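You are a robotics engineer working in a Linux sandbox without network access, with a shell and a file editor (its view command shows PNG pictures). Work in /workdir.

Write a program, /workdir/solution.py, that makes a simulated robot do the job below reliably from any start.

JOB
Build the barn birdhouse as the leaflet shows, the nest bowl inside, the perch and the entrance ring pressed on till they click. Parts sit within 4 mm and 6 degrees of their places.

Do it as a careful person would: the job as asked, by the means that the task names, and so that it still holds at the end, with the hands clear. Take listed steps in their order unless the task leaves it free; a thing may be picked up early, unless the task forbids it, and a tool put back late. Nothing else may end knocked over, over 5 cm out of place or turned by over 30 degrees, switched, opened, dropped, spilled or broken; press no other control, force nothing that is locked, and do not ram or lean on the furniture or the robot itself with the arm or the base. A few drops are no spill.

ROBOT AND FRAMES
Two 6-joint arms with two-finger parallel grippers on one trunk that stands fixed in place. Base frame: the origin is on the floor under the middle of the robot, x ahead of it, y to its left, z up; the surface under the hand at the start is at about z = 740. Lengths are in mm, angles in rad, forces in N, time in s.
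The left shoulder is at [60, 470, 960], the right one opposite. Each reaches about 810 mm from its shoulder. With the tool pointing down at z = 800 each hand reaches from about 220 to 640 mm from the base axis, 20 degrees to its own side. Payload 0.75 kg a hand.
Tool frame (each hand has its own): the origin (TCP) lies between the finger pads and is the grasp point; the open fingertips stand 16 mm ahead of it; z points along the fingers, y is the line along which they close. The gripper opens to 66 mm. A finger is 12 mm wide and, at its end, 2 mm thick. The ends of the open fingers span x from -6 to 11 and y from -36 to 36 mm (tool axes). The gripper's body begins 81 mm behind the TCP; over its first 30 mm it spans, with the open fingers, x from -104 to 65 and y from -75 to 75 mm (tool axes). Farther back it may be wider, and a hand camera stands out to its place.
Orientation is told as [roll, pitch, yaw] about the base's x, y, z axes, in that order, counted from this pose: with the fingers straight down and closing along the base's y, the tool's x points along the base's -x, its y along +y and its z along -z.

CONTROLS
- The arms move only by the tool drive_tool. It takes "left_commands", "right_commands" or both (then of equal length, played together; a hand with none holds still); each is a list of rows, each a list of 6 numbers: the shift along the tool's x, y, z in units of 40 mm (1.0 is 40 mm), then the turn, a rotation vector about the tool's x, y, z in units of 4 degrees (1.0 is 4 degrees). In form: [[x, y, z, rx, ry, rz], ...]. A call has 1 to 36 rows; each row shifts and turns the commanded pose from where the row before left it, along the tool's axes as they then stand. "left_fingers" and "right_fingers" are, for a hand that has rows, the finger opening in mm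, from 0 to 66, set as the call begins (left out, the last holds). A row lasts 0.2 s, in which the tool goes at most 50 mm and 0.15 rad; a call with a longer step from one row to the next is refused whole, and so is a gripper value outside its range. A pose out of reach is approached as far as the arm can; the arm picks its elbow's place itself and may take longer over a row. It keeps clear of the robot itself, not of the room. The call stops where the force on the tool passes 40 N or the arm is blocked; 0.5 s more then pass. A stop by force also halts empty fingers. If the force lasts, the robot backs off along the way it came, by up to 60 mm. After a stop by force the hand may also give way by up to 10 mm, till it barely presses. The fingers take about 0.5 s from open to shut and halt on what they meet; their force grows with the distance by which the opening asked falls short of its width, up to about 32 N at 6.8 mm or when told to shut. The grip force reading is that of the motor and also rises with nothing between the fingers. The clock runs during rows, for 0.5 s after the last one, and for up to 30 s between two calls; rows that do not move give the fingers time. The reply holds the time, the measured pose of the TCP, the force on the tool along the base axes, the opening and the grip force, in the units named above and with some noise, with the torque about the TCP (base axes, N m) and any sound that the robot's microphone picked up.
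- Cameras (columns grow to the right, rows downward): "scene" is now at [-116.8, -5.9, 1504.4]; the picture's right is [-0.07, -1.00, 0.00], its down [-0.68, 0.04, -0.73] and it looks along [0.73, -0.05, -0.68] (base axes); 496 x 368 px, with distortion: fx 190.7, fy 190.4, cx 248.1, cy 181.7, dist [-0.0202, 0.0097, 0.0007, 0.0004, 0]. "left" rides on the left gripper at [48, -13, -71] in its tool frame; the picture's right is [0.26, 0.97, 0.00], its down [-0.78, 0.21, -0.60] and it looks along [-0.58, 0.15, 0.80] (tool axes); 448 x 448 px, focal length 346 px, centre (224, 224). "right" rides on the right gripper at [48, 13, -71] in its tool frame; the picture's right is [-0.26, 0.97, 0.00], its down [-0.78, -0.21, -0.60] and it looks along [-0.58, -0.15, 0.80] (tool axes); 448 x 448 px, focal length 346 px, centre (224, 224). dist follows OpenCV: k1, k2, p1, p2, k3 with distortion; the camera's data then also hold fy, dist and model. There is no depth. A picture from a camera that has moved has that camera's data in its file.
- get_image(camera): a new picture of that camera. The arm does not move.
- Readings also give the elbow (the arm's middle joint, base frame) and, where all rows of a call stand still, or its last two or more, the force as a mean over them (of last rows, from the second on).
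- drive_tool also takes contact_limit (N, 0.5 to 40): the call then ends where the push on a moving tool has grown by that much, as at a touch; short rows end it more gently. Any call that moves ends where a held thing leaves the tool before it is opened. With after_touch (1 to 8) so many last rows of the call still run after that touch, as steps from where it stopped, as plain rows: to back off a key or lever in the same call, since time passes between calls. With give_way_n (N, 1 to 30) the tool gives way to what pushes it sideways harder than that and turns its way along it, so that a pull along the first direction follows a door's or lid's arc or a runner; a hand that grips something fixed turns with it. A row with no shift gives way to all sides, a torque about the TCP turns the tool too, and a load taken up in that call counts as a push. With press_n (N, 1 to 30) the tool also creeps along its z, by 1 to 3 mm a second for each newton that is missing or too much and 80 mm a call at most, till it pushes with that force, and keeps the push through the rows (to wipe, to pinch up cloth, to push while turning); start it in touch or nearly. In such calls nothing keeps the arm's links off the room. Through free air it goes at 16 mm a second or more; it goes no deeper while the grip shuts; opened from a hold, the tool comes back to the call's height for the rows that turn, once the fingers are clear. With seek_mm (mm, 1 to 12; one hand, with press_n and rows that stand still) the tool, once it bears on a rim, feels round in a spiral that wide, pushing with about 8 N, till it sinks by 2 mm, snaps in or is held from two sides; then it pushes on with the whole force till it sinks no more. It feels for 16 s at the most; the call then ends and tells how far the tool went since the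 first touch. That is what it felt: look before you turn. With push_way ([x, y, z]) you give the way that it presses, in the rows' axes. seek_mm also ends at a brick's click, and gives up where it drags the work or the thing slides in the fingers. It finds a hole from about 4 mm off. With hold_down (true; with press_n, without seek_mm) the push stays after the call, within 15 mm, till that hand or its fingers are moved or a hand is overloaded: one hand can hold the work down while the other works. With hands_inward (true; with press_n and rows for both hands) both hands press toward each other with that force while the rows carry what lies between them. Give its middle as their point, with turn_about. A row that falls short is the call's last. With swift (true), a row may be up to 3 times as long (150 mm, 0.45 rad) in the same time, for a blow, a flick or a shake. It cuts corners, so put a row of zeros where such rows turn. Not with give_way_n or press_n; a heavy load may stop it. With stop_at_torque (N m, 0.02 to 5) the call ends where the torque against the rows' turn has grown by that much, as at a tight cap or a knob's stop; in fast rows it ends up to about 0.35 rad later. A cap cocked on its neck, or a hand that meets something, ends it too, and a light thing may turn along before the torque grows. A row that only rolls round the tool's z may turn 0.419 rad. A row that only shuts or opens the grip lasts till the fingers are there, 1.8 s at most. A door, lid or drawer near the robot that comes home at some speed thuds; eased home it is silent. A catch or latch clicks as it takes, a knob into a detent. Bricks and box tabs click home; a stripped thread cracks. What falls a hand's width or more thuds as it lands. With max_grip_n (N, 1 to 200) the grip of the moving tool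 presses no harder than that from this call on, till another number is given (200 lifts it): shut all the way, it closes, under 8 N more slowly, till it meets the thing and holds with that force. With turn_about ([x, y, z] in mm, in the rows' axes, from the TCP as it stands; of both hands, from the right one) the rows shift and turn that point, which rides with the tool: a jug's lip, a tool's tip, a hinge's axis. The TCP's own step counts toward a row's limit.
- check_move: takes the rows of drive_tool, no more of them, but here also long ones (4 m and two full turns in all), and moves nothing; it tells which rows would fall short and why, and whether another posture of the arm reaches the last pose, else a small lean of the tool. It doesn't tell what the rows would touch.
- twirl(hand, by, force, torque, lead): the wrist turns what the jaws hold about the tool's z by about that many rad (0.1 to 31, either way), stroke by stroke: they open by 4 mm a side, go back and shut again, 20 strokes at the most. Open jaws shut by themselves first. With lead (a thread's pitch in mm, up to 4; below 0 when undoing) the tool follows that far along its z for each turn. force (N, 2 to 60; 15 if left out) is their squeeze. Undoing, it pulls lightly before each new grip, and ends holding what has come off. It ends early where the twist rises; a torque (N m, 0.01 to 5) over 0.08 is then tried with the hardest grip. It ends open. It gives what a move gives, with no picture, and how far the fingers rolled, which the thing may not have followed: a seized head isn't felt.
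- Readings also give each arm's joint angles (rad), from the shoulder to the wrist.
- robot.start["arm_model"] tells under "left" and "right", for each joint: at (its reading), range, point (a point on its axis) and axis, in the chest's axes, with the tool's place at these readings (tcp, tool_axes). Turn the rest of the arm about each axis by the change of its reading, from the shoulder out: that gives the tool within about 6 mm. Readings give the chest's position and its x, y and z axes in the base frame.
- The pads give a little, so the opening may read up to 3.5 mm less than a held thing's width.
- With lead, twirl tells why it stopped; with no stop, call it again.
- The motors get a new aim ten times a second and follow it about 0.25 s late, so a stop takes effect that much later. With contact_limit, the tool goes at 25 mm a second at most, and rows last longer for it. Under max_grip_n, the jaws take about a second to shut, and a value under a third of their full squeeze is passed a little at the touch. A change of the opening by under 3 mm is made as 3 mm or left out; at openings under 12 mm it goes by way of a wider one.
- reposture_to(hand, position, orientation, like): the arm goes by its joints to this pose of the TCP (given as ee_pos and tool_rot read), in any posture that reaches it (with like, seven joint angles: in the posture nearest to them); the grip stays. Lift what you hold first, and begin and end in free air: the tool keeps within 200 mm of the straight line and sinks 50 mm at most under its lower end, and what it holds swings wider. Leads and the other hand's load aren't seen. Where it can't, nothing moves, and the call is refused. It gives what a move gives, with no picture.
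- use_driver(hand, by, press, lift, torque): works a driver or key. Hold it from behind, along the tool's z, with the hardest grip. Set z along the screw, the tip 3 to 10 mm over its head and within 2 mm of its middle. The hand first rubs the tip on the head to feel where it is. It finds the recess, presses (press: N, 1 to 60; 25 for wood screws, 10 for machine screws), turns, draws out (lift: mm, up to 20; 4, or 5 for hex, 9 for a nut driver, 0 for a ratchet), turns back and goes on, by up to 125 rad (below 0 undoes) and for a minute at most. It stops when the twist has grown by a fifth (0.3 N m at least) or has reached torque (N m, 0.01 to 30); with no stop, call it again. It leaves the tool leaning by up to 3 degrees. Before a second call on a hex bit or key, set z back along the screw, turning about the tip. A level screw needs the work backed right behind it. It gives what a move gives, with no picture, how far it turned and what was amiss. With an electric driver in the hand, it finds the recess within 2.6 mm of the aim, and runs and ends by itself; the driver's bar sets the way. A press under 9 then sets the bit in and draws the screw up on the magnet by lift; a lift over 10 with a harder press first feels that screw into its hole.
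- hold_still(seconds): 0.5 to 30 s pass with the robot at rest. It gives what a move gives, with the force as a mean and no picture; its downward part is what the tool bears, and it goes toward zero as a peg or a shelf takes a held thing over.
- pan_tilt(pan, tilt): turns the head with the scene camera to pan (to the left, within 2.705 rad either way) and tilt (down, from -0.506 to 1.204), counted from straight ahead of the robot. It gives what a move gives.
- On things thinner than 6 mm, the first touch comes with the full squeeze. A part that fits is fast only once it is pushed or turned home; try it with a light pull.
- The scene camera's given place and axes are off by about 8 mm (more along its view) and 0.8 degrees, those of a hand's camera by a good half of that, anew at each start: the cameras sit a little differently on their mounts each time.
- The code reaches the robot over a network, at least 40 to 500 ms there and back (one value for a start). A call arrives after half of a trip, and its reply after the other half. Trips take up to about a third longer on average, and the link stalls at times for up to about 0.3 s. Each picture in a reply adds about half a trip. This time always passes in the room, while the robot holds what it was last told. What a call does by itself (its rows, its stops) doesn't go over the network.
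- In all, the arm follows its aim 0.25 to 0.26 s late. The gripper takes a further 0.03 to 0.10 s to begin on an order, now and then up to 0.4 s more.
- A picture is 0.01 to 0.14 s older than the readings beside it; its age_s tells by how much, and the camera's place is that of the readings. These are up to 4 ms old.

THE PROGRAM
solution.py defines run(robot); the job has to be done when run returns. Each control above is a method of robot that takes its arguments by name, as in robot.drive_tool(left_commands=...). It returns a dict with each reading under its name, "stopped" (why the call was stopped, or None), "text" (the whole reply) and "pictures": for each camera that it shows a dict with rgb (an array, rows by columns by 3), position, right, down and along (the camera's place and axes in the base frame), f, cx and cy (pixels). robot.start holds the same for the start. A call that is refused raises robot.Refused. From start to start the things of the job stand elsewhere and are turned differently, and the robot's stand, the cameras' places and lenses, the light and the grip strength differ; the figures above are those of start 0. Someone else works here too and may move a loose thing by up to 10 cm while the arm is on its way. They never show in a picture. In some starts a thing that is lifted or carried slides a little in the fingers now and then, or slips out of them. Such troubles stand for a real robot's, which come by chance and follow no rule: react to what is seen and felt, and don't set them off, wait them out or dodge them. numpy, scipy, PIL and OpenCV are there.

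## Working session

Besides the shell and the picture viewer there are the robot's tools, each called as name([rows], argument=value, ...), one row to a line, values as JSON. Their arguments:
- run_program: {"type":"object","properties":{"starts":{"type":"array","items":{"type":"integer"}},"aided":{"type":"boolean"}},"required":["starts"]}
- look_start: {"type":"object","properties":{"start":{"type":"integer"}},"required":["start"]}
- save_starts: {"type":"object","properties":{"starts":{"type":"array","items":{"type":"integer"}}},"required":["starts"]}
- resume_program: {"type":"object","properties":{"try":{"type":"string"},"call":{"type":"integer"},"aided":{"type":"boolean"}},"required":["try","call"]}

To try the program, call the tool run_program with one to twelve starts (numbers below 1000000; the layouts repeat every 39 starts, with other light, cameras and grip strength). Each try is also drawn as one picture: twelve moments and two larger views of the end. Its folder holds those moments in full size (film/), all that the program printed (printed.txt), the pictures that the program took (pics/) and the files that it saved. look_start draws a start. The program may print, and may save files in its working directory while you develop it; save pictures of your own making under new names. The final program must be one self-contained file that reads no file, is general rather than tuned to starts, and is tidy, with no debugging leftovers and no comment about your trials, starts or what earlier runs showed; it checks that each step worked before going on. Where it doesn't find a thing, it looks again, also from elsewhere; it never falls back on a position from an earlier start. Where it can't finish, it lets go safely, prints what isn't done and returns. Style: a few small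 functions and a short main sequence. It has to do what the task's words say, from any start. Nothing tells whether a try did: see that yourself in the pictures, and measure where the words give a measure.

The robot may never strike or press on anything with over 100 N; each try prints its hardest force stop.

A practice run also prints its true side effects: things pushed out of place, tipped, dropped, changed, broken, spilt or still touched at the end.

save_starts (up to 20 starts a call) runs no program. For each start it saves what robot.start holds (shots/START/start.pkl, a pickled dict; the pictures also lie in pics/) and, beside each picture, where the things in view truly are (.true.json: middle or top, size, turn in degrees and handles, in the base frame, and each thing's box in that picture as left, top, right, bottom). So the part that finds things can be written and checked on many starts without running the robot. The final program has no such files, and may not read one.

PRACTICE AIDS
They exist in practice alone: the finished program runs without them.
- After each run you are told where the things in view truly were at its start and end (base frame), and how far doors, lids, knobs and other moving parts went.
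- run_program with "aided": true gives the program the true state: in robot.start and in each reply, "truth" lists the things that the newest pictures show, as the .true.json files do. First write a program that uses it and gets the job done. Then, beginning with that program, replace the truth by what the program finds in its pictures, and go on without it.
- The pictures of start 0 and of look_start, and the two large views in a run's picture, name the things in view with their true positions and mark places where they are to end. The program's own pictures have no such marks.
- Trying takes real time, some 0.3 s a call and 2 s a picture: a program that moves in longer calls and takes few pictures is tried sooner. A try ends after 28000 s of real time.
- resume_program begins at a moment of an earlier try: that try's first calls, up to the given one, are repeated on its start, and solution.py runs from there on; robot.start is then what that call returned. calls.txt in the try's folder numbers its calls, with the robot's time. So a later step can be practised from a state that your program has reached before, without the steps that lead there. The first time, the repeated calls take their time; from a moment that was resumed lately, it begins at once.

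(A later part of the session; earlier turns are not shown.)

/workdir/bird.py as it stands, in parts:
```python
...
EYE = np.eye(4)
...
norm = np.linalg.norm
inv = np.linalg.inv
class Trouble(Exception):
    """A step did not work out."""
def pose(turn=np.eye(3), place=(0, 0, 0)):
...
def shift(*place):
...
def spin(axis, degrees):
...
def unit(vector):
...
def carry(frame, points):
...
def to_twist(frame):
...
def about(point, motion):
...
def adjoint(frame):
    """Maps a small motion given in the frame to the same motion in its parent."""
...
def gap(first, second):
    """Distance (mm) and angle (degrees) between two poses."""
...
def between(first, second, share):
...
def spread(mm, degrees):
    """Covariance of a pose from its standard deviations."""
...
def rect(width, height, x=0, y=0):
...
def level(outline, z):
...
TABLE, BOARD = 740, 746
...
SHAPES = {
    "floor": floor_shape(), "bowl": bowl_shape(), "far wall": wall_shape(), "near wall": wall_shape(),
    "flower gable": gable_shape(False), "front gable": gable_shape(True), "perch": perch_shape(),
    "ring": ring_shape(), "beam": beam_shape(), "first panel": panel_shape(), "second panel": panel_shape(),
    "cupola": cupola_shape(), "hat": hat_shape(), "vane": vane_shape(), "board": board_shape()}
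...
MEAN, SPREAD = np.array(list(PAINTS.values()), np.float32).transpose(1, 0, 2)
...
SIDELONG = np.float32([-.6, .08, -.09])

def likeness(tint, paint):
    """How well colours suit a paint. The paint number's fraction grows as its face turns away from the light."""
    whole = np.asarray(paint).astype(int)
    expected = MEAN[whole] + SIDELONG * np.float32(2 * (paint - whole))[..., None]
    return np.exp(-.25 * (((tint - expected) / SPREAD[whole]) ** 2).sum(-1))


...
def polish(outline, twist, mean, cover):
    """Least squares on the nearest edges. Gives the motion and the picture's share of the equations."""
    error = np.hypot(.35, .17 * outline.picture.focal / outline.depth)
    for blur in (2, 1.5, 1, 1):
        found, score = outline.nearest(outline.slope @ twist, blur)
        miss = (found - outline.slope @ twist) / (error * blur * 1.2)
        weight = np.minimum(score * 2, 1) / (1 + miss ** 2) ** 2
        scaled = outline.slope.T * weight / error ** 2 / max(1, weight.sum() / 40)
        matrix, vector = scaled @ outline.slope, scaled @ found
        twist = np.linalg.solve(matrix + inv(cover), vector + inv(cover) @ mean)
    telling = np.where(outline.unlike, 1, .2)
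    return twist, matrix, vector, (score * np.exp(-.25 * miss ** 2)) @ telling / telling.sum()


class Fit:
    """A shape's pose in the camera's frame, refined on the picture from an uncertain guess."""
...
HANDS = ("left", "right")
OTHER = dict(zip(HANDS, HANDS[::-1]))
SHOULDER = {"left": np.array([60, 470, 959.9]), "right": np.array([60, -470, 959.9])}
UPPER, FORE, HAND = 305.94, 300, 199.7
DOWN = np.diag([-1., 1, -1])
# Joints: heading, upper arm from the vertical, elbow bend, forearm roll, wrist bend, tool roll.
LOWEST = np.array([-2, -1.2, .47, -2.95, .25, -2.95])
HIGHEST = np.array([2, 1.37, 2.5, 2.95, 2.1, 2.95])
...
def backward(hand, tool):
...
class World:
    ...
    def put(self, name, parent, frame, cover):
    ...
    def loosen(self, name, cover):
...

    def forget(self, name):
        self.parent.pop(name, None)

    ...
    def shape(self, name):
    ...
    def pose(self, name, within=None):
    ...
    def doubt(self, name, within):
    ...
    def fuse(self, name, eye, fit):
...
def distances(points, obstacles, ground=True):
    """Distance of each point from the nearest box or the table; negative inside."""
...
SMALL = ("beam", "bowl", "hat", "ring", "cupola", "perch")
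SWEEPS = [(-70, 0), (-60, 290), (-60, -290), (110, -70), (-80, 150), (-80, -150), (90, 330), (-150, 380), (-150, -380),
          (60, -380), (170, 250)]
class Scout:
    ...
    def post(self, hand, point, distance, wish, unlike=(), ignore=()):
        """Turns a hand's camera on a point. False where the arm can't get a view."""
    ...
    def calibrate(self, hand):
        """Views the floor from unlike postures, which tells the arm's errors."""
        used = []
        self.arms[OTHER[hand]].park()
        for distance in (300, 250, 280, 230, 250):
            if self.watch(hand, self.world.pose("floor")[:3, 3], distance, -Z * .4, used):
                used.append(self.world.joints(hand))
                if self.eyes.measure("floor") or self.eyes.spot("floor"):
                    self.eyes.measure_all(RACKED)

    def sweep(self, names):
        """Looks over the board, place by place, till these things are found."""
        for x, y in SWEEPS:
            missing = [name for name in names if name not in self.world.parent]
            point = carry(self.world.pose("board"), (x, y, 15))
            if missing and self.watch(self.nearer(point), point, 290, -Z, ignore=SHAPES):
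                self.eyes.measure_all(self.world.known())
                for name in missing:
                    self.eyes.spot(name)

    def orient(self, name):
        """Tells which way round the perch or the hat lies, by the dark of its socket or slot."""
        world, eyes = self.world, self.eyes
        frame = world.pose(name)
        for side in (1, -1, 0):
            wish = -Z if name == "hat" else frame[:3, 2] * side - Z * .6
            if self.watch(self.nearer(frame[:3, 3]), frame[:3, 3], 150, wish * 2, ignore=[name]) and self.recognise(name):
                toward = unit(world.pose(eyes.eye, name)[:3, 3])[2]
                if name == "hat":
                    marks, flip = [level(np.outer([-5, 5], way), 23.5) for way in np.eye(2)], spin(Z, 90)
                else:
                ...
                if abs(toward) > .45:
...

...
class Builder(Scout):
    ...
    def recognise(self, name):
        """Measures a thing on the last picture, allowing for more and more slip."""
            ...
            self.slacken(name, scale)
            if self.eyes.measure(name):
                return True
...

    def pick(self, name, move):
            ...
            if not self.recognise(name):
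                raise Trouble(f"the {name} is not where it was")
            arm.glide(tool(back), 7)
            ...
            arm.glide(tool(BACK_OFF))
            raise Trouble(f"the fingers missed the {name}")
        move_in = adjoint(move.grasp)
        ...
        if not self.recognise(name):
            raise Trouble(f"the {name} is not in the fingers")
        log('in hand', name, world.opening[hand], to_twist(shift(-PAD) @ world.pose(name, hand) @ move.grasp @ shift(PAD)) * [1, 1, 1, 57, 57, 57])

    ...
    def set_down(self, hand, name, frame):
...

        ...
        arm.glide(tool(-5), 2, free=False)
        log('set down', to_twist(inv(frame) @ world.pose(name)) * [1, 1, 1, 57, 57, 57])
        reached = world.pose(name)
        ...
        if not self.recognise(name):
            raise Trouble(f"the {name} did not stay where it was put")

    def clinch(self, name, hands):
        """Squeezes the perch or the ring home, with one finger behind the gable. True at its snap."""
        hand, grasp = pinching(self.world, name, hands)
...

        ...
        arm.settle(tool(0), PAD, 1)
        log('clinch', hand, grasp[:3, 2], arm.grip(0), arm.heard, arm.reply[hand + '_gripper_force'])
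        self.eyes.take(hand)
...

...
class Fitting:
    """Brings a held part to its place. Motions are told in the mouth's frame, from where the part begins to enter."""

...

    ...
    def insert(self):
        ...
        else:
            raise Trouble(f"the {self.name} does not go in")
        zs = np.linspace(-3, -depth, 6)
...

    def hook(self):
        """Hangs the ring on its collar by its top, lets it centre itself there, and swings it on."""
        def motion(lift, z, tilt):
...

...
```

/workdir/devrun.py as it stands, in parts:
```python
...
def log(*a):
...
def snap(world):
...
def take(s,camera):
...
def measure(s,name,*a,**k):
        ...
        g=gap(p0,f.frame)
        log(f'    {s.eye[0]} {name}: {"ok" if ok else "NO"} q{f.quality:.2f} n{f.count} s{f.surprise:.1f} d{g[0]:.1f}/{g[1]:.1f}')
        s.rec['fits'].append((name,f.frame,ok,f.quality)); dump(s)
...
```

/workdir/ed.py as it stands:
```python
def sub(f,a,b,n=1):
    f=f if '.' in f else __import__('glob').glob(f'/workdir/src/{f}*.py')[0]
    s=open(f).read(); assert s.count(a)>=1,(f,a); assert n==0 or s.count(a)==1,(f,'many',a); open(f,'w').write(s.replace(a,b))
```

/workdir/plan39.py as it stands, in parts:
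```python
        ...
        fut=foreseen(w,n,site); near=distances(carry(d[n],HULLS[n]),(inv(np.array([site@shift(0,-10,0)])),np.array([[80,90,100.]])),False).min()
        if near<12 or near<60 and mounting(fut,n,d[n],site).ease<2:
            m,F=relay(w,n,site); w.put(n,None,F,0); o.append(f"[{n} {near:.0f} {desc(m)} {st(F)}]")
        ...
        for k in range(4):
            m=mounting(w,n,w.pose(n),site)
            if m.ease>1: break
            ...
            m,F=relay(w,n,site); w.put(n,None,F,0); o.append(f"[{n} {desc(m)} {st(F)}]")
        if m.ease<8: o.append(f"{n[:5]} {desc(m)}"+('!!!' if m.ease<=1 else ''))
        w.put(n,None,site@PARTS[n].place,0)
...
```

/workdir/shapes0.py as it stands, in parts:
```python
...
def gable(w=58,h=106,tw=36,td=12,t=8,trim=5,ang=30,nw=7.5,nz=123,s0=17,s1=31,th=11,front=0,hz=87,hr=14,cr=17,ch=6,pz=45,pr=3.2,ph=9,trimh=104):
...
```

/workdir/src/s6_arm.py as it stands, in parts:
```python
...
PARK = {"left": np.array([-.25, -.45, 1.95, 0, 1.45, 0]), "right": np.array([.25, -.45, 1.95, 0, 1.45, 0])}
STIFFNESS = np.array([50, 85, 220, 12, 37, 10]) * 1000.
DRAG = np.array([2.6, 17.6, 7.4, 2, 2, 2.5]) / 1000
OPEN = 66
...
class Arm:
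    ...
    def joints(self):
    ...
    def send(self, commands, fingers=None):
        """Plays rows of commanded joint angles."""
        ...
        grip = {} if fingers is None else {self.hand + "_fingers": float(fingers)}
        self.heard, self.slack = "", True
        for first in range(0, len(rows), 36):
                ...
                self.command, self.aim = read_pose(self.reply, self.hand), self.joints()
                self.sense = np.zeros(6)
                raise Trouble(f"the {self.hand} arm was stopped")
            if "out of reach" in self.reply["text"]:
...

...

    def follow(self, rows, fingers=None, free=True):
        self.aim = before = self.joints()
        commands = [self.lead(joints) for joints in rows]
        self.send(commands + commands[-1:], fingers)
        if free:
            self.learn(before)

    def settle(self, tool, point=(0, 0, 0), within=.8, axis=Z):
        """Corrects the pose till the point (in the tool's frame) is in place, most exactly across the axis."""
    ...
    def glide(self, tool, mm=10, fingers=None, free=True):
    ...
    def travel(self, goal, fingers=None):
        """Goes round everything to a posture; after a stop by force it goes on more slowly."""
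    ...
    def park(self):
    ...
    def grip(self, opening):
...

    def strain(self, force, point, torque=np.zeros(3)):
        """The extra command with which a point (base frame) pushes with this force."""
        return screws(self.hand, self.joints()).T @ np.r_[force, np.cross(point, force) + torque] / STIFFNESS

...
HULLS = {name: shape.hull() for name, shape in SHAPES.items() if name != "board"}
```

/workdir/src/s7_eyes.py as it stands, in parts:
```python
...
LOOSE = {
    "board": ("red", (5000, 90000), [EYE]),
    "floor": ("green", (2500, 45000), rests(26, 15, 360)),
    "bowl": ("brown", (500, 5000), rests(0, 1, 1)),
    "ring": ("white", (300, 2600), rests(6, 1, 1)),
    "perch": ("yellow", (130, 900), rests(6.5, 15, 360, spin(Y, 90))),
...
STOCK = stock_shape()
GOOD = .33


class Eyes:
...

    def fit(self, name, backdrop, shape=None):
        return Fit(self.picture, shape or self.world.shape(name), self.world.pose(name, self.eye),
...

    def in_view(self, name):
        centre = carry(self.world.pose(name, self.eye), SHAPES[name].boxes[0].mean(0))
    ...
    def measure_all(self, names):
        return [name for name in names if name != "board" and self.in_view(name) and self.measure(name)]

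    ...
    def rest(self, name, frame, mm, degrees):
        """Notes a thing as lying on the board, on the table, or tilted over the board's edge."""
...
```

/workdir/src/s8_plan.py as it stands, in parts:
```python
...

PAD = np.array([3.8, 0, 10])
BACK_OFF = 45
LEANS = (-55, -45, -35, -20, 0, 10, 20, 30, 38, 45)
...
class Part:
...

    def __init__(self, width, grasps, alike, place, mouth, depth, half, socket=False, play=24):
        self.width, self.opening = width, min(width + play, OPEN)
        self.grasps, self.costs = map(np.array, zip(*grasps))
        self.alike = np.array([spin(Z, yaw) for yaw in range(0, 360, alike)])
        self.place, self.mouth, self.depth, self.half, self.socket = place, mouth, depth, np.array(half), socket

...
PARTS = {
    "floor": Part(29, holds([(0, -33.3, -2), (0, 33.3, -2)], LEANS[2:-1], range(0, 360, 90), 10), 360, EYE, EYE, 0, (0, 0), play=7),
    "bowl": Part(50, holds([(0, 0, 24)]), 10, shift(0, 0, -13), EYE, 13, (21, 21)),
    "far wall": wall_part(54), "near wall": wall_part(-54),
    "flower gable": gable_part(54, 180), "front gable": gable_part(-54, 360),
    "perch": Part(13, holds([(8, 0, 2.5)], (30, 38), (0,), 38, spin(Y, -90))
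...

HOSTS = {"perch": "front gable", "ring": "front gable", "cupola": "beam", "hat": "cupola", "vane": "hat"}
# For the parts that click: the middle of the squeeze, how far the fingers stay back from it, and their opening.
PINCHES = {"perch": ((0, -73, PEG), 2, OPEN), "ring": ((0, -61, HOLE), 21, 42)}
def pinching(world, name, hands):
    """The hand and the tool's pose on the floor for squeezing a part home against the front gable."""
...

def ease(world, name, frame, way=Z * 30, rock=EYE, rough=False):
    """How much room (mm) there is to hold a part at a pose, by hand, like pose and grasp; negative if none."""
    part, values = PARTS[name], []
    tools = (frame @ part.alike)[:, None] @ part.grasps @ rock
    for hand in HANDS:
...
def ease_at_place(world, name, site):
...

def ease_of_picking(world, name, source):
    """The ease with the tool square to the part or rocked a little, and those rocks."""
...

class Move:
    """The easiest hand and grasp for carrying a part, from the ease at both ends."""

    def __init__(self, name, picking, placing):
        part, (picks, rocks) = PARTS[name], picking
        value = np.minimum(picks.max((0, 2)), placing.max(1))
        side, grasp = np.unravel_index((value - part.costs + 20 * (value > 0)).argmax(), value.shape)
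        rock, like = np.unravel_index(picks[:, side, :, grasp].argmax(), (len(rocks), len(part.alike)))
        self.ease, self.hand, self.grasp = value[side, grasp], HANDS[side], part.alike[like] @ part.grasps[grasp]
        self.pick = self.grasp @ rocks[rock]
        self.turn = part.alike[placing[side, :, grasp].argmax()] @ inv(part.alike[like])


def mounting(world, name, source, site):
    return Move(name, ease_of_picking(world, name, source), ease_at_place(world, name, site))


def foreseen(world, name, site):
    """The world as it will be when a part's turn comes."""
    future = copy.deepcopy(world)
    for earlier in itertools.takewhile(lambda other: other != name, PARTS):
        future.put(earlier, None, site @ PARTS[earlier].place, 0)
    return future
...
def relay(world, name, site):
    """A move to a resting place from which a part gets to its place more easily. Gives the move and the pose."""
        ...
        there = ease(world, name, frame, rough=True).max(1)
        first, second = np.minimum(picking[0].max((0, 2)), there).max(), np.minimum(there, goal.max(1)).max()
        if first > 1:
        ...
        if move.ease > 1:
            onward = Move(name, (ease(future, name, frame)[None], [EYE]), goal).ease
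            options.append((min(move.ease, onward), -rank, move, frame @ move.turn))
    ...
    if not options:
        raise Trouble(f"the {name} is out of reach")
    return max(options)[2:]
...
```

```bash
cd /workdir
python - <<'EOF'
from ed import sub
# ---- vision: weigh edges by the contrast to be expected
sub('s3','''def likeness(tint, paint):
    """How well colours suit a paint. The paint number's fraction grows as its face turns away from the light."""
    whole = np.asarray(paint).astype(int)
    expected = MEAN[whole] + SIDELONG * np.float32(2 * (paint - whole))[..., None]
    return np.exp(-.25 * (((tint - expected) / SPREAD[whole]) ** 2).sum(-1))
''','''def expected(paint):
    """A paint's colour. The paint number's fraction grows as its face turns away from the light."""
    whole = np.asarray(paint).astype(int)
    return MEAN[whole] + SIDELONG * np.float32(2 * (paint - whole))[..., None]


def likeness(tint, paint):
    return np.exp(-.25 * (((tint - expected(paint)) / SPREAD[np.asarray(paint).astype(int)]) ** 2).sum(-1))
''')
sub('s3','''    telling = np.where(outline.unlike, 1, .2)
''','''    contrast = norm(np.diff(expected(outline.sides), axis=1)[:, 0] / [.7, .4, .4], axis=1)
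    telling = np.clip(contrast ** 2, .15, 1)
''')
s=open('src/s7_eyes.py').read()
a=s.index('    def fit(self, name'); b=s.index('    def in_view(')
s=s[:a]+'''    def fit(self, name, backdrop, shape=None, slack=0):
        return Fit(self.picture, shape or self.world.shape(name), self.world.pose(name, self.eye),
                   self.world.doubt(name, self.eye) + slack, backdrop)

    def measure(self, name, scales=(0, 2.5, 6)):
        """Refines a thing's pose on the last picture, allowing for more and more slip. False if it isn't there."""
        backdrop, trials = self.backdrop(name), []
        for scale, least in zip(scales, (.28, .4, .46)):
            slack = self.world.slack(name) * scale ** 2
            fit = self.last = self.fit(name, backdrop, slack=slack)
            sound = fit.count >= 20 and fit.fill > .3 and fit.surprise < 7
            trials.append(((fit.quality - least) * sound, -scale, fit, slack))
            if trials[-1][0] > .16 or fit.count < 12:
                break
        margin, _, fit, slack = max(trials)
        self.last, self.scale = fit, _
        if margin > 0:
            self.world.loosen(name, slack)
            self.world.fuse(name, self.eye, fit)
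        return margin > 0

'''+s[b:]
s=s.replace('self.in_view(name) and self.measure(name)]','self.in_view(name) and self.measure(name, [0])]').replace('GOOD = .33\n','')
open('src/s7_eyes.py','w').write(s)
sub('s5','''    def forget(self''','''    def slack(self, name):
        """How a thing may have slid: in the fingers, in its seat or on the board."""
        holder = self.parent[name]
        if holder in HANDS:
            move, cover = adjoint(self.pose(holder, name) @ shift(PAD)), spread(np.array([1, .2, 1]), np.array([1.5, 2, .6]))
        elif holder is None:
            move, cover = adjoint(pose(self.pose(name)[:3, :3].T)), spread(np.array([1, 1, .1]), np.array([.1, .1, .8]))
        else:
            move, cover = np.eye(6), spread(.3, np.array([1, .4, .3] if "gable" in name else [.7, .7, 1]))
        return move @ cover @ move.T

    def slacken(self, name, scale=1):
        self.loosen(name, self.slack(name) * scale ** 2)

    def forget(self''')
sub('s4','''DOWN = np.diag([-1., 1, -1])
''','''DOWN = np.diag([-1., 1, -1])
PAD = np.array([3.8, 0, 10])
''')
sub('s8','''PAD = np.array([3.8, 0, 10])
''','')
s=open('src/s6_arm.py').read()
s=s[:s.index('''
    def strain(''')]+s[s.index('\n\nHULLS'):]
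s=s.replace('STIFFNESS = np.array([50, 85, 220, 12, 37, 10]) * 1000.\n','').replace('self.heard, self.slack = "", True','self.heard = ""')
s=s.replace('''    def follow(self, rows, fingers=None, free=True):
        self.aim = before = self.joints()
''','''    def follow(self, rows, fingers=None, free=True):
        """Plays rows of joint angles. A move in touch goes on from the last aim, a free one from where the arm is."""
        before = self.joints()
        self.aim = before if free else self.aim
''')
s=s.replace('''        self.sense = np.zeros(6)
        self.send([self.joints() + self.sag] * 4, opening)''','''        self.aim, self.sense = self.joints(), np.zeros(6)
        self.send([self.aim + self.sag] * 4, opening)''')
open('src/s6_arm.py','w').write(s)
# ---- plan: no rocks
s=open('src/s8_plan.py').read()
s=s.replace(', rock=EYE, rough=False)',', rough=False)').replace(' @ part.grasps @ rock',' @ part.grasps')
a=s.index('def ease_of_picking('); b=s.index('def foreseen(')
s=s[:a]+'''class Move:
    """The easiest hand and grasp for carrying a part, from the ease at both ends."""

    def __init__(self, name, picking, placing):
        part, value = PARTS[name], np.minimum(picking.max(1), placing.max(1))
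        side, grasp = np.unravel_index((value - part.costs + 20 * (value > 1) + 10 * (value > 2.5)).argmax(), value.shape)
        like = part.alike[picking[side, :, grasp].argmax()]
        self.ease, self.hand, self.grasp = value[side, grasp], HANDS[side], like @ part.grasps[grasp]
        self.turn = part.alike[placing[side, :, grasp].argmax()] @ inv(like)


def mounting(world, name, site):
    return Move(name, ease(world, name, world.pose(name)), ease_at_place(world, name, site))


'''+s[b:]
s=s.replace('ease_of_picking(world, name, source), ease_at','ease(world, name, source), ease_at').replace('picking[0].max((0, 2))','picking.max(1)').replace('(ease(future, name, frame)[None], [EYE])','ease(future, name, frame)')
s=s.replace('''HOSTS = {"perch": "front gable", "ring": "front gable", "cupola": "beam", "hat": "cupola", "vane": "hat"}
''','''GABLES = ["flower gable", "front gable"]
HOSTS = {"perch": GABLES[1:], "ring": GABLES[1:], "beam": GABLES, "first panel": GABLES, "second panel": GABLES,
         "cupola": ["beam"], "hat": ["cupola"], "vane": ["hat"]}
''').replace('''    for earlier in itertools.takewhile(lambda other: other != name, PARTS):
''','''    for earlier in itertools.takewhile(lambda other: other != name, PARTS):
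''')
open('src/s8_plan.py','w').write(s)
sub('s9','self.recognise(name)','eyes.measure(name)')
sub('s9','''                if self.eyes.measure("floor") or''','''                if self.eyes.measure("floor", [0]) or''')
sub('s9','''    def sweep(self, names):
        """Looks over the board, place by place, till these things are found."""
        for x, y in SWEEPS:
            missing = [name for name in names if name not in self.world.parent]
            point = carry(self.world.pose("board"), (x, y, 15))
''','''    def sweep(self, names, first=()):
        """Looks over the board, place by place, till these things are found."""
        for point in [*first, *carry(self.world.pose("board"), level(SWEEPS, 15))]:
            missing = [name for name in names if name not in self.world.parent]
''')
EOF
cat > src/sa_build.py <<'EOF'

# ---------------------------------------------------------------- handling the parts

class Lost(Trouble):
    """A part is not where it was thought to be."""


class Handler(Scout):
    """Picks parts up, carries them and puts them down."""

    def behold(self, hand, name, scale=1):
        self.eyes.take(hand)
        self.world.slacken(name, scale)
        return self.eyes.measure(name)

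    def pick(self, name, move):
        world, hand, arm, part = self.world, move.hand, self.arms[move.hand], PARTS[name]

        def tool(back):
            return world.pose(name) @ move.grasp @ shift(0, 0, -back)
        self.arms[OTHER[hand]].park()
        arm.travel(backward(hand, tool(BACK_OFF)), part.opening)
        for back in (26, 17) if name == "floor" else (20, 0):
            if not self.behold(hand, name, .7):
                raise Lost(f"the {name} is not where it was")
            arm.glide(tool(back), 7)
        arm.settle(tool(back), PAD, 1)
        if back:
            arm.glide(tool(0), 4)
            log('      entered', to_twist(inv(tool(0)) @ arm.tool()) * [1, 1, 1, 57, 57, 57])
        width = arm.grip(0)
        log('gripped', name, width, to_twist(inv(tool(0)) @ arm.tool()) * [1, 1, 1, 57, 57, 57])
        if abs(width - part.width + 1) > 5:
            self.let_go(hand, name)
            raise Trouble(f"the fingers missed the {name}")
        world.put(name, hand, inv(move.grasp), spread(.8, .8))
        arm.load, arm.unladen, self.move = name, arm.sag, move
        arm.glide(shift(0, 0, part.lift) @ arm.tool(), 5, free=False)
        self.check_hold(hand, name, 2)
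        log('in hand', name, world.opening[hand], to_twist(shift(-PAD) @ world.pose(name, hand) @ move.grasp @ shift(PAD)) * [1, 1, 1, 57, 57, 57])

    def check_hold(self, hand, name, scale=1):
        if self.world.opening[hand] < 3 or not self.behold(hand, name, scale):
            raise Lost(f"the {name} is not in the fingers")

    def let_go(self, hand, name):
        arm = self.arms[hand]
        arm.sag, arm.load = arm.unladen if arm.load else arm.sag, None
        arm.grip(PARTS[name].opening)
        arm.glide(arm.tool() @ shift(0, 0, -BACK_OFF), 7)

    def set_down(self, hand, name, frame):
        world, arm = self.world, self.arms[hand]

        def tool(height):
            return shift(0, 0, height) @ frame @ inv(world.pose(name, hand))
        arm.travel(backward(hand, tool(PARTS[name].lift)))
        self.check_hold(hand, name)
        arm.glide(tool(7), 7)
        arm.settle(tool(7), PAD, 2)
        arm.glide(tool(-5), 2, free=False)
        log('set down', to_twist(inv(frame) @ world.pose(name)) * [1, 1, 1, 57, 57, 57])
        reached = world.pose(name)
        yaw = np.degrees(to_twist(reached @ inv(frame))[5])
        self.eyes.rest(name, shift(reached[:2, 3], frame[2, 3]) @ spin(Z, yaw) @ pose(frame[:3, :3]), 2.5, 2.5)
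        self.let_go(hand, name)
        if not self.behold(hand, name):
            raise Lost(f"the {name} did not stay where it was put")

    def shift_aside(self, name, site):
        move, frame = relay(self.world, name, site)
        log('relay', name, move.hand, move.ease, frame[:3, 3])
        self.pick(name, move)
        self.set_down(move.hand, name, frame)

    def clinch(self, name, hands):
        """Squeezes the perch or the ring home, with one finger behind the gable. True at its snap."""
        hand, grasp = pinching(self.world, name, hands)
        arm, opening, clear = self.arms[hand], PINCHES[name][2], (148 - grasp[2, 3]) / -grasp[2, 2]

        def tool(back):
            return self.world.pose("floor") @ grasp @ shift(0, 0, -back)
        if len(hands) > 1:
            self.arms[OTHER[hand]].park()
        arm.travel(backward(hand, tool(clear)), opening)
        self.behold(hand, "floor")
        self.eyes.measure("front gable")
        arm.glide(tool(0), 7)
        arm.settle(tool(0), PAD, 1)
        if len(hands) == 1: self.eyes.take(hands[0]); self.eyes.take(OTHER[hands[0]])
        log('clinch', hand, grasp[:3, 2], arm.grip(0), arm.heard, arm.reply[hand + '_gripper_force'], to_twist(inv(tool(0)) @ arm.tool()) * [1, 1, 1, 57, 57, 57])
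        snapped = "snap" in arm.heard or "click" in arm.heard
        if len(hands) == 1: self.eyes.take(OTHER[hands[0]])
        arm.grip(opening)
        arm.glide(tool(clear), 8)
        self.world.slacken("floor", 2)
        return snapped


class Fitting:
    """Brings a held part to its place. Motions are told in the mouth's frame, from where the part begins to enter."""

    def __init__(self, builder, name):
        self.builder, self.world, self.name, self.part = builder, builder.world, name, PARTS[name]
        self.hand, self.place = builder.move.hand, self.part.place @ builder.move.turn
        self.arm, self.cameras, self.hosts = builder.arms[self.hand], [self.hand], HOSTS.get(name, ["floor"])
        self.tip = inv(self.place) @ self.part.mouth @ shift(0, 0, -self.part.depth)
        self.hold = self.world.pose(name, self.hand) @ self.tip

    def mouth(self):
        """The mouth's pose, as the parts that form it really stand."""
        frames = [self.world.pose(host) @ inv(self.builder.places[host]) for host in self.hosts]
        if len(frames) == 1:
            return frames[0] @ self.part.mouth
        ends = [carry(frame, self.part.mouth[:3, 3] + Y * y) for frame, y in zip(frames, (54, -54))]
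        return pose((self.world.pose("floor") @ self.part.mouth)[:3, :3], np.mean(ends, 0))

    def tool(self, motion):
        return self.mouth() @ motion @ inv(self.hold)

    def reached(self):
        return inv(self.mouth()) @ self.world.pose(self.name) @ self.tip

    def sunk(self):
        """How deep the part is in, at its highest corner."""
        return -carry(self.reached(), level(rect(*self.part.half * 1.6), 0))[:, 2].max()

    def report(self, tag):
        log(tag, to_twist(self.reached()) * [1, 1, 1, 57, 57, 57], round(self.sunk(), 1))

    def sight(self):
        """Measures the part and the house with the cameras that are on them."""
        world, eyes, seen = self.world, self.builder.eyes, False
        frame = list(dict.fromkeys(["floor", *self.hosts]))
        for name in [*frame, self.name]:
            world.slacken(name, .6 if name == "floor" else 1)
        for hand in self.cameras:
            eyes.take(hand)
            for name in frame:
                eyes.measure(name)
            eyes.measure_all([name for name in self.builder.places if name not in [*frame, self.name, "bowl"]])
            seen |= eyes.measure(self.name)
        self.report('sight')
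        if not seen:
            raise Lost(f"the {self.name} is not to be seen")

    def hover(self, motion, within):
        self.hold = self.world.pose(self.name, self.hand) @ self.tip
        self.arm.glide(self.tool(motion), 4)
        self.arm.settle(self.tool(motion), self.hold[:3, 3], within, self.mouth()[:3, 2])
        self.report('hover')

    def slide(self, motions):
        self.arm.follow(backward(self.hand, [self.tool(motion) for motion in motions]), free=False)
        self.report('slide')
        self.sight()

    def approach(self):
        other, point = OTHER[self.hand], carry(self.mouth(), (0, 0, 14))
        aside = np.sign(self.part.mouth[1, 3]) * (self.name in GABLES)
        self.arm.travel(backward(self.hand, self.tool(shift(0, aside * 14, 24))))
        wish = unit(unit((point - SHOULDER[other]) * [1, 1, 0]) - Z * .5) * .6
        if self.name not in ("bowl", *PINCHES) and self.builder.post(other, point, 200, wish, ignore=[self.name]):
            self.cameras.insert(0, other)
        self.sight()
        self.hover(shift(0, aside * 2, 6), 1.6)

    def circling(self, radius, z):
        angles, twist = np.linspace(0, 4 * np.pi, 20), radius / max(self.part.half.max(), 25)
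        sizes = np.minimum(angles / np.pi, 1) * np.minimum(4 - angles / np.pi, 1)
        return [shift(radius * size * np.cos(angle), radius * size * np.sin(angle), z)
                @ spin(Z, np.degrees(twist * size * np.sin(angle * 1.5)) * .7) for angle, size in zip(angles, sizes)]

    def hook(self):
        """Hangs the ring on its collar by its top, lets it centre itself there, and swings it on."""
        stations = np.array([(2, 1, 8), (2, -2.5, 8), (-1.5, -3, 8), (-1.2, -4, 2), (-.5, -5.5, 1)])
        rows = np.vstack([np.linspace(first, second, 4, False) for first, second in zip(stations, stations[1:])])
        motions = [shift(0, lift, z) @ about((0, 17, 0), spin(X, -tilt)) for lift, z, tilt in rows]
        self.hover(motions[0], .8)
        self.slide(motions[1:])

    def enter(self):
        """Gets the part's end into its mouth: straight, or by feeling round for it."""
        for _ in range(4):
            self.sight()
            if self.name == "ring":
                self.hook()
            else:
                self.hover(shift(0, 0, 1.8), .5)
                self.slide([shift(0, 0, z) for z in np.linspace(1, -3.5, 7)])
            for radius in (1.3, 2.3, 0):
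                if self.sunk() > 1.4:
                    return
                if radius:
                    self.slide(self.circling(radius, -3.5))
            self.arm.glide(self.tool(shift(0, 0, 6)), 3)
        raise Trouble(f"the {self.name} does not go in")

    def seat(self):
        """Slides the part home, or as far as it goes before its snap."""
        depth = self.part.depth - 2 * (self.name in PINCHES)
        for radius, beyond in ((0, 1), (1, 2), (1.8, 4), (2.5, 6)):
            if self.sunk() > depth - 1.6:
                return
            zs = np.linspace(-max(self.sunk(), 3), -depth - beyond, 8)
            self.slide([shift(0, 0, z) for z in zs] + (self.circling(radius, zs[-1]) if radius else []))
        if self.sunk() < depth / 2:
            raise Trouble(f"the {self.name} sticks")

    def release(self):
        reached = self.world.pose(self.name, "floor")
        self.world.put(self.name, "floor", between(reached, self.place, .5), spread(1.5, 1.5))
        self.builder.places[self.name] = self.place
        self.builder.let_go(self.hand, self.name)
        self.sight()


class Builder(Handler):
    """Works through the leaflet, taking up each part from the state that it is in."""

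    def __init__(self, robot):
        super().__init__(robot)
        self.places, self.snapped, self.oriented = {}, set(), set()

    def site(self):
        """Where the floor is, or is to go: near enough for both arms, the path toward the right one."""
        if "floor" in self.places:
            return self.world.pose("floor")
        board = self.world.pose("board")
        return shift(carry(board, (-98, 12 - board[1, 3], 0))[:2], BOARD + 26)

    def in_the_way(self, name):
        world, site = self.world, self.site()
        plot = inv([site @ shift(0, -10, 0)]), np.array([[80, 90, 100]])
        near = distances(carry(world.pose(name), HULLS[name]), plot, False).min()
        return near < 12 or near < 60 and mounting(foreseen(world, name, site), name, site).ease < 2

    def misplaced(self, name):
        part, frame = PARTS[name], self.world.pose(name, "floor")
        middle = shift(SHAPES[name].boxes[0].mean(0))
        mm, degrees = min([gap(frame @ like @ middle, part.place @ middle) for like in part.alike], key=lambda miss: miss[1])
        if len(part.alike) > 4:
            degrees = np.degrees(np.arccos(np.clip(frame[:3, 2] @ part.place[:3, 2], -1, 1)))
        log('off', name, round(mm, 1), round(degrees, 1))
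        return mm > 3.2 + 1.5 * (name in PINCHES and name not in self.snapped) or degrees > 5 + 3 * (name in PINCHES)

    def fetch(self, name):
        move = mounting(self.world, name, self.site())
        log('plan', name, move.hand, round(move.ease, 1), 'z', move.grasp[:3, 2])
        if move.ease > 1:
            self.pick(name, move)
        elif name in LOOSE:
            self.shift_aside(name, self.site())
        else:
            raise Trouble(f"the {name} is out of reach")

    def fit(self, name):
        if name == "floor":
            self.set_down(self.move.hand, name, self.site())
            self.places[name] = EYE
            return
        fitting = self.f = Fitting(self, name)
        fitting.approach()
        fitting.enter()
        fitting.seat()
        if name == "ring" and self.clinch(name, [OTHER[fitting.hand]]):
            self.snapped.add(name)
        fitting.release()

    def advance(self, name):
        """Takes the next step with a part. True once it is in place."""
        world = self.world
        self.busy = next((other for other in SMALL if name == "floor" and name not in self.places
                          and other in world.parent and self.in_the_way(other)), name)
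        if self.busy != name:
            self.shift_aside(self.busy, self.site())
        elif name not in world.parent:
            raise Lost(f"the {name} is not to be found")
        elif world.parent[name] in HANDS:
            self.fit(name)
        elif name not in self.places:
            if name in ("perch", "hat") and name not in self.oriented:
                self.orient(name)
                self.oriented.add(name)
            self.fetch(name)
        elif name != "floor" and self.misplaced(name):
            del self.places[name]
        elif name in PINCHES and name not in self.snapped:
            if not self.clinch(name, HANDS):
                raise Trouble(f"the {name} did not click")
            self.snapped.add(name)
        else:
            return True
        return False

    def refind(self, name):
        """Opens the hand that lost a part and looks for the part, first where it last was."""
        world = self.world
        last = [np.r_[world.pose(name)[:2, 3], BOARD + 15]] if name in world.parent else []
        for arm in self.arms.values():
            if arm.load:
                arm.load, arm.sag = None, arm.unladen
                arm.grip(OPEN)
        if name not in LOOSE:
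            raise Trouble(f"the {name} is lost")
        world.forget(name)
        self.places.pop(name, None)
        self.oriented.discard(name)
        self.sweep([name], last)

    def mount(self, name):
        troubles = 0
        for _ in range(20):
            try:
                if self.advance(name):
                    return
            except Trouble as trouble:
                print(f"{name}: {trouble}")
                log('TROUBLE', trouble)
                troubles += 1
                if troubles > 3:
                    raise
                if isinstance(trouble, Lost):
                    self.refind(self.busy)
        raise Trouble(f"the {name} does not get to its place")
EOF
python - <<'EOF'
from ed import sub
sub('s8','''socket=False, play=24):
        self.width, self.opening = width, min(width + play, OPEN)''','''play=24, lift=32):
        self.width, self.opening, self.lift = width, min(width + play, OPEN), lift''')
sub('s8','self.place, self.mouth, self.depth, self.half, self.socket = place, mouth, depth, np.array(half), socket','self.place, self.mouth, self.depth, self.half = place, mouth, depth, np.array(half)')
sub('s8',', True)',')',0)
sub('s8','play=7)','play=7, lift=45)')
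sub('devrun.py','''log(f'    {s.eye[0]} {name}: {"ok" if ok else "NO"} q{f.quality:.2f} n{f.count} s{f.surprise:.1f} d{g[0]:.1f}/{g[1]:.1f}')''','''log(f'    {s.eye[0]} {name}: {"ok" if ok else "NO"} q{f.quality:.2f} f{f.fill:.2f} n{f.count} s{f.surprise:.1f} d{g[0]:.1f}/{g[1]:.1f}'+(f' x{-s.scale}' if s.scale else ''))''')
sub('plan39.py','mounting(fut,n,d[n],site)','mounting(fut,n,site)'); sub('plan39.py','mounting(w,n,w.pose(n),site)','mounting(w,n,site)'); sub('plan39.py','m.ease<8','m.ease<5')
EOF
grep -n "True" src/s8_plan.py; python build.py; python plan39.py 0 2 3 5 8 10 12 20 22
```

```text
160:        there = ease(world, name, frame, rough=True).max(1)
0 [hat -11 12l (310,130,180)] 2s
2 front 2l secon 4r 1s
3 [beam -4 12l (420,155,60)] bowl 4r front 2l secon 4r 1s
5 [bowl 3 11r (402,-151,51)] [hat -30 11r (363,-201,-119)] [floor 3l (419,25,-89)] !!!the perch is out of reach 7s
8 [hat -19 11l (382,148,120)] front 0l!!! perch 4r secon 3r 2s
10 front 2l secon 4r 1s
12 [bowl -65 11r (417,-146,-170)] [hat -33 11r (357,-171,-60)] [floor 7r (397,4,90)] front 4l secon 4r 3s
20 flowe 4l secon 4r 1s
22 [beam -42 11l (420,155,60)] front -4l!!! secon 2r 2s
```

```bash
cd /workdir && ls && wc -l src/*.py
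```

```text
__pycache__
bird.py
build.py
dev.py
devrun.py
dv.py
ed.py
kin.py
ld.py
lg.sh
lk.py
pics
plan39.py
runs
shapes0.py
shots
solution.py
src
st.py
start0
t1.py
t2.py
t3.py
t4.py
t5.py
t6.py
tab.py
tab2.py
tr.py
tune.py
up.py
v
vis0.py
   77 src/s1_geometry.py
  230 src/s2_shapes.py
  220 src/s3_vision.py
   71 src/s4_kinematics.py
  137 src/s5_world.py
  175 src/s6_arm.py
  154 src/s7_eyes.py
  194 src/s8_plan.py
   93 src/s9_scout.py
  325 src/sa_build.py
 1676 total
```

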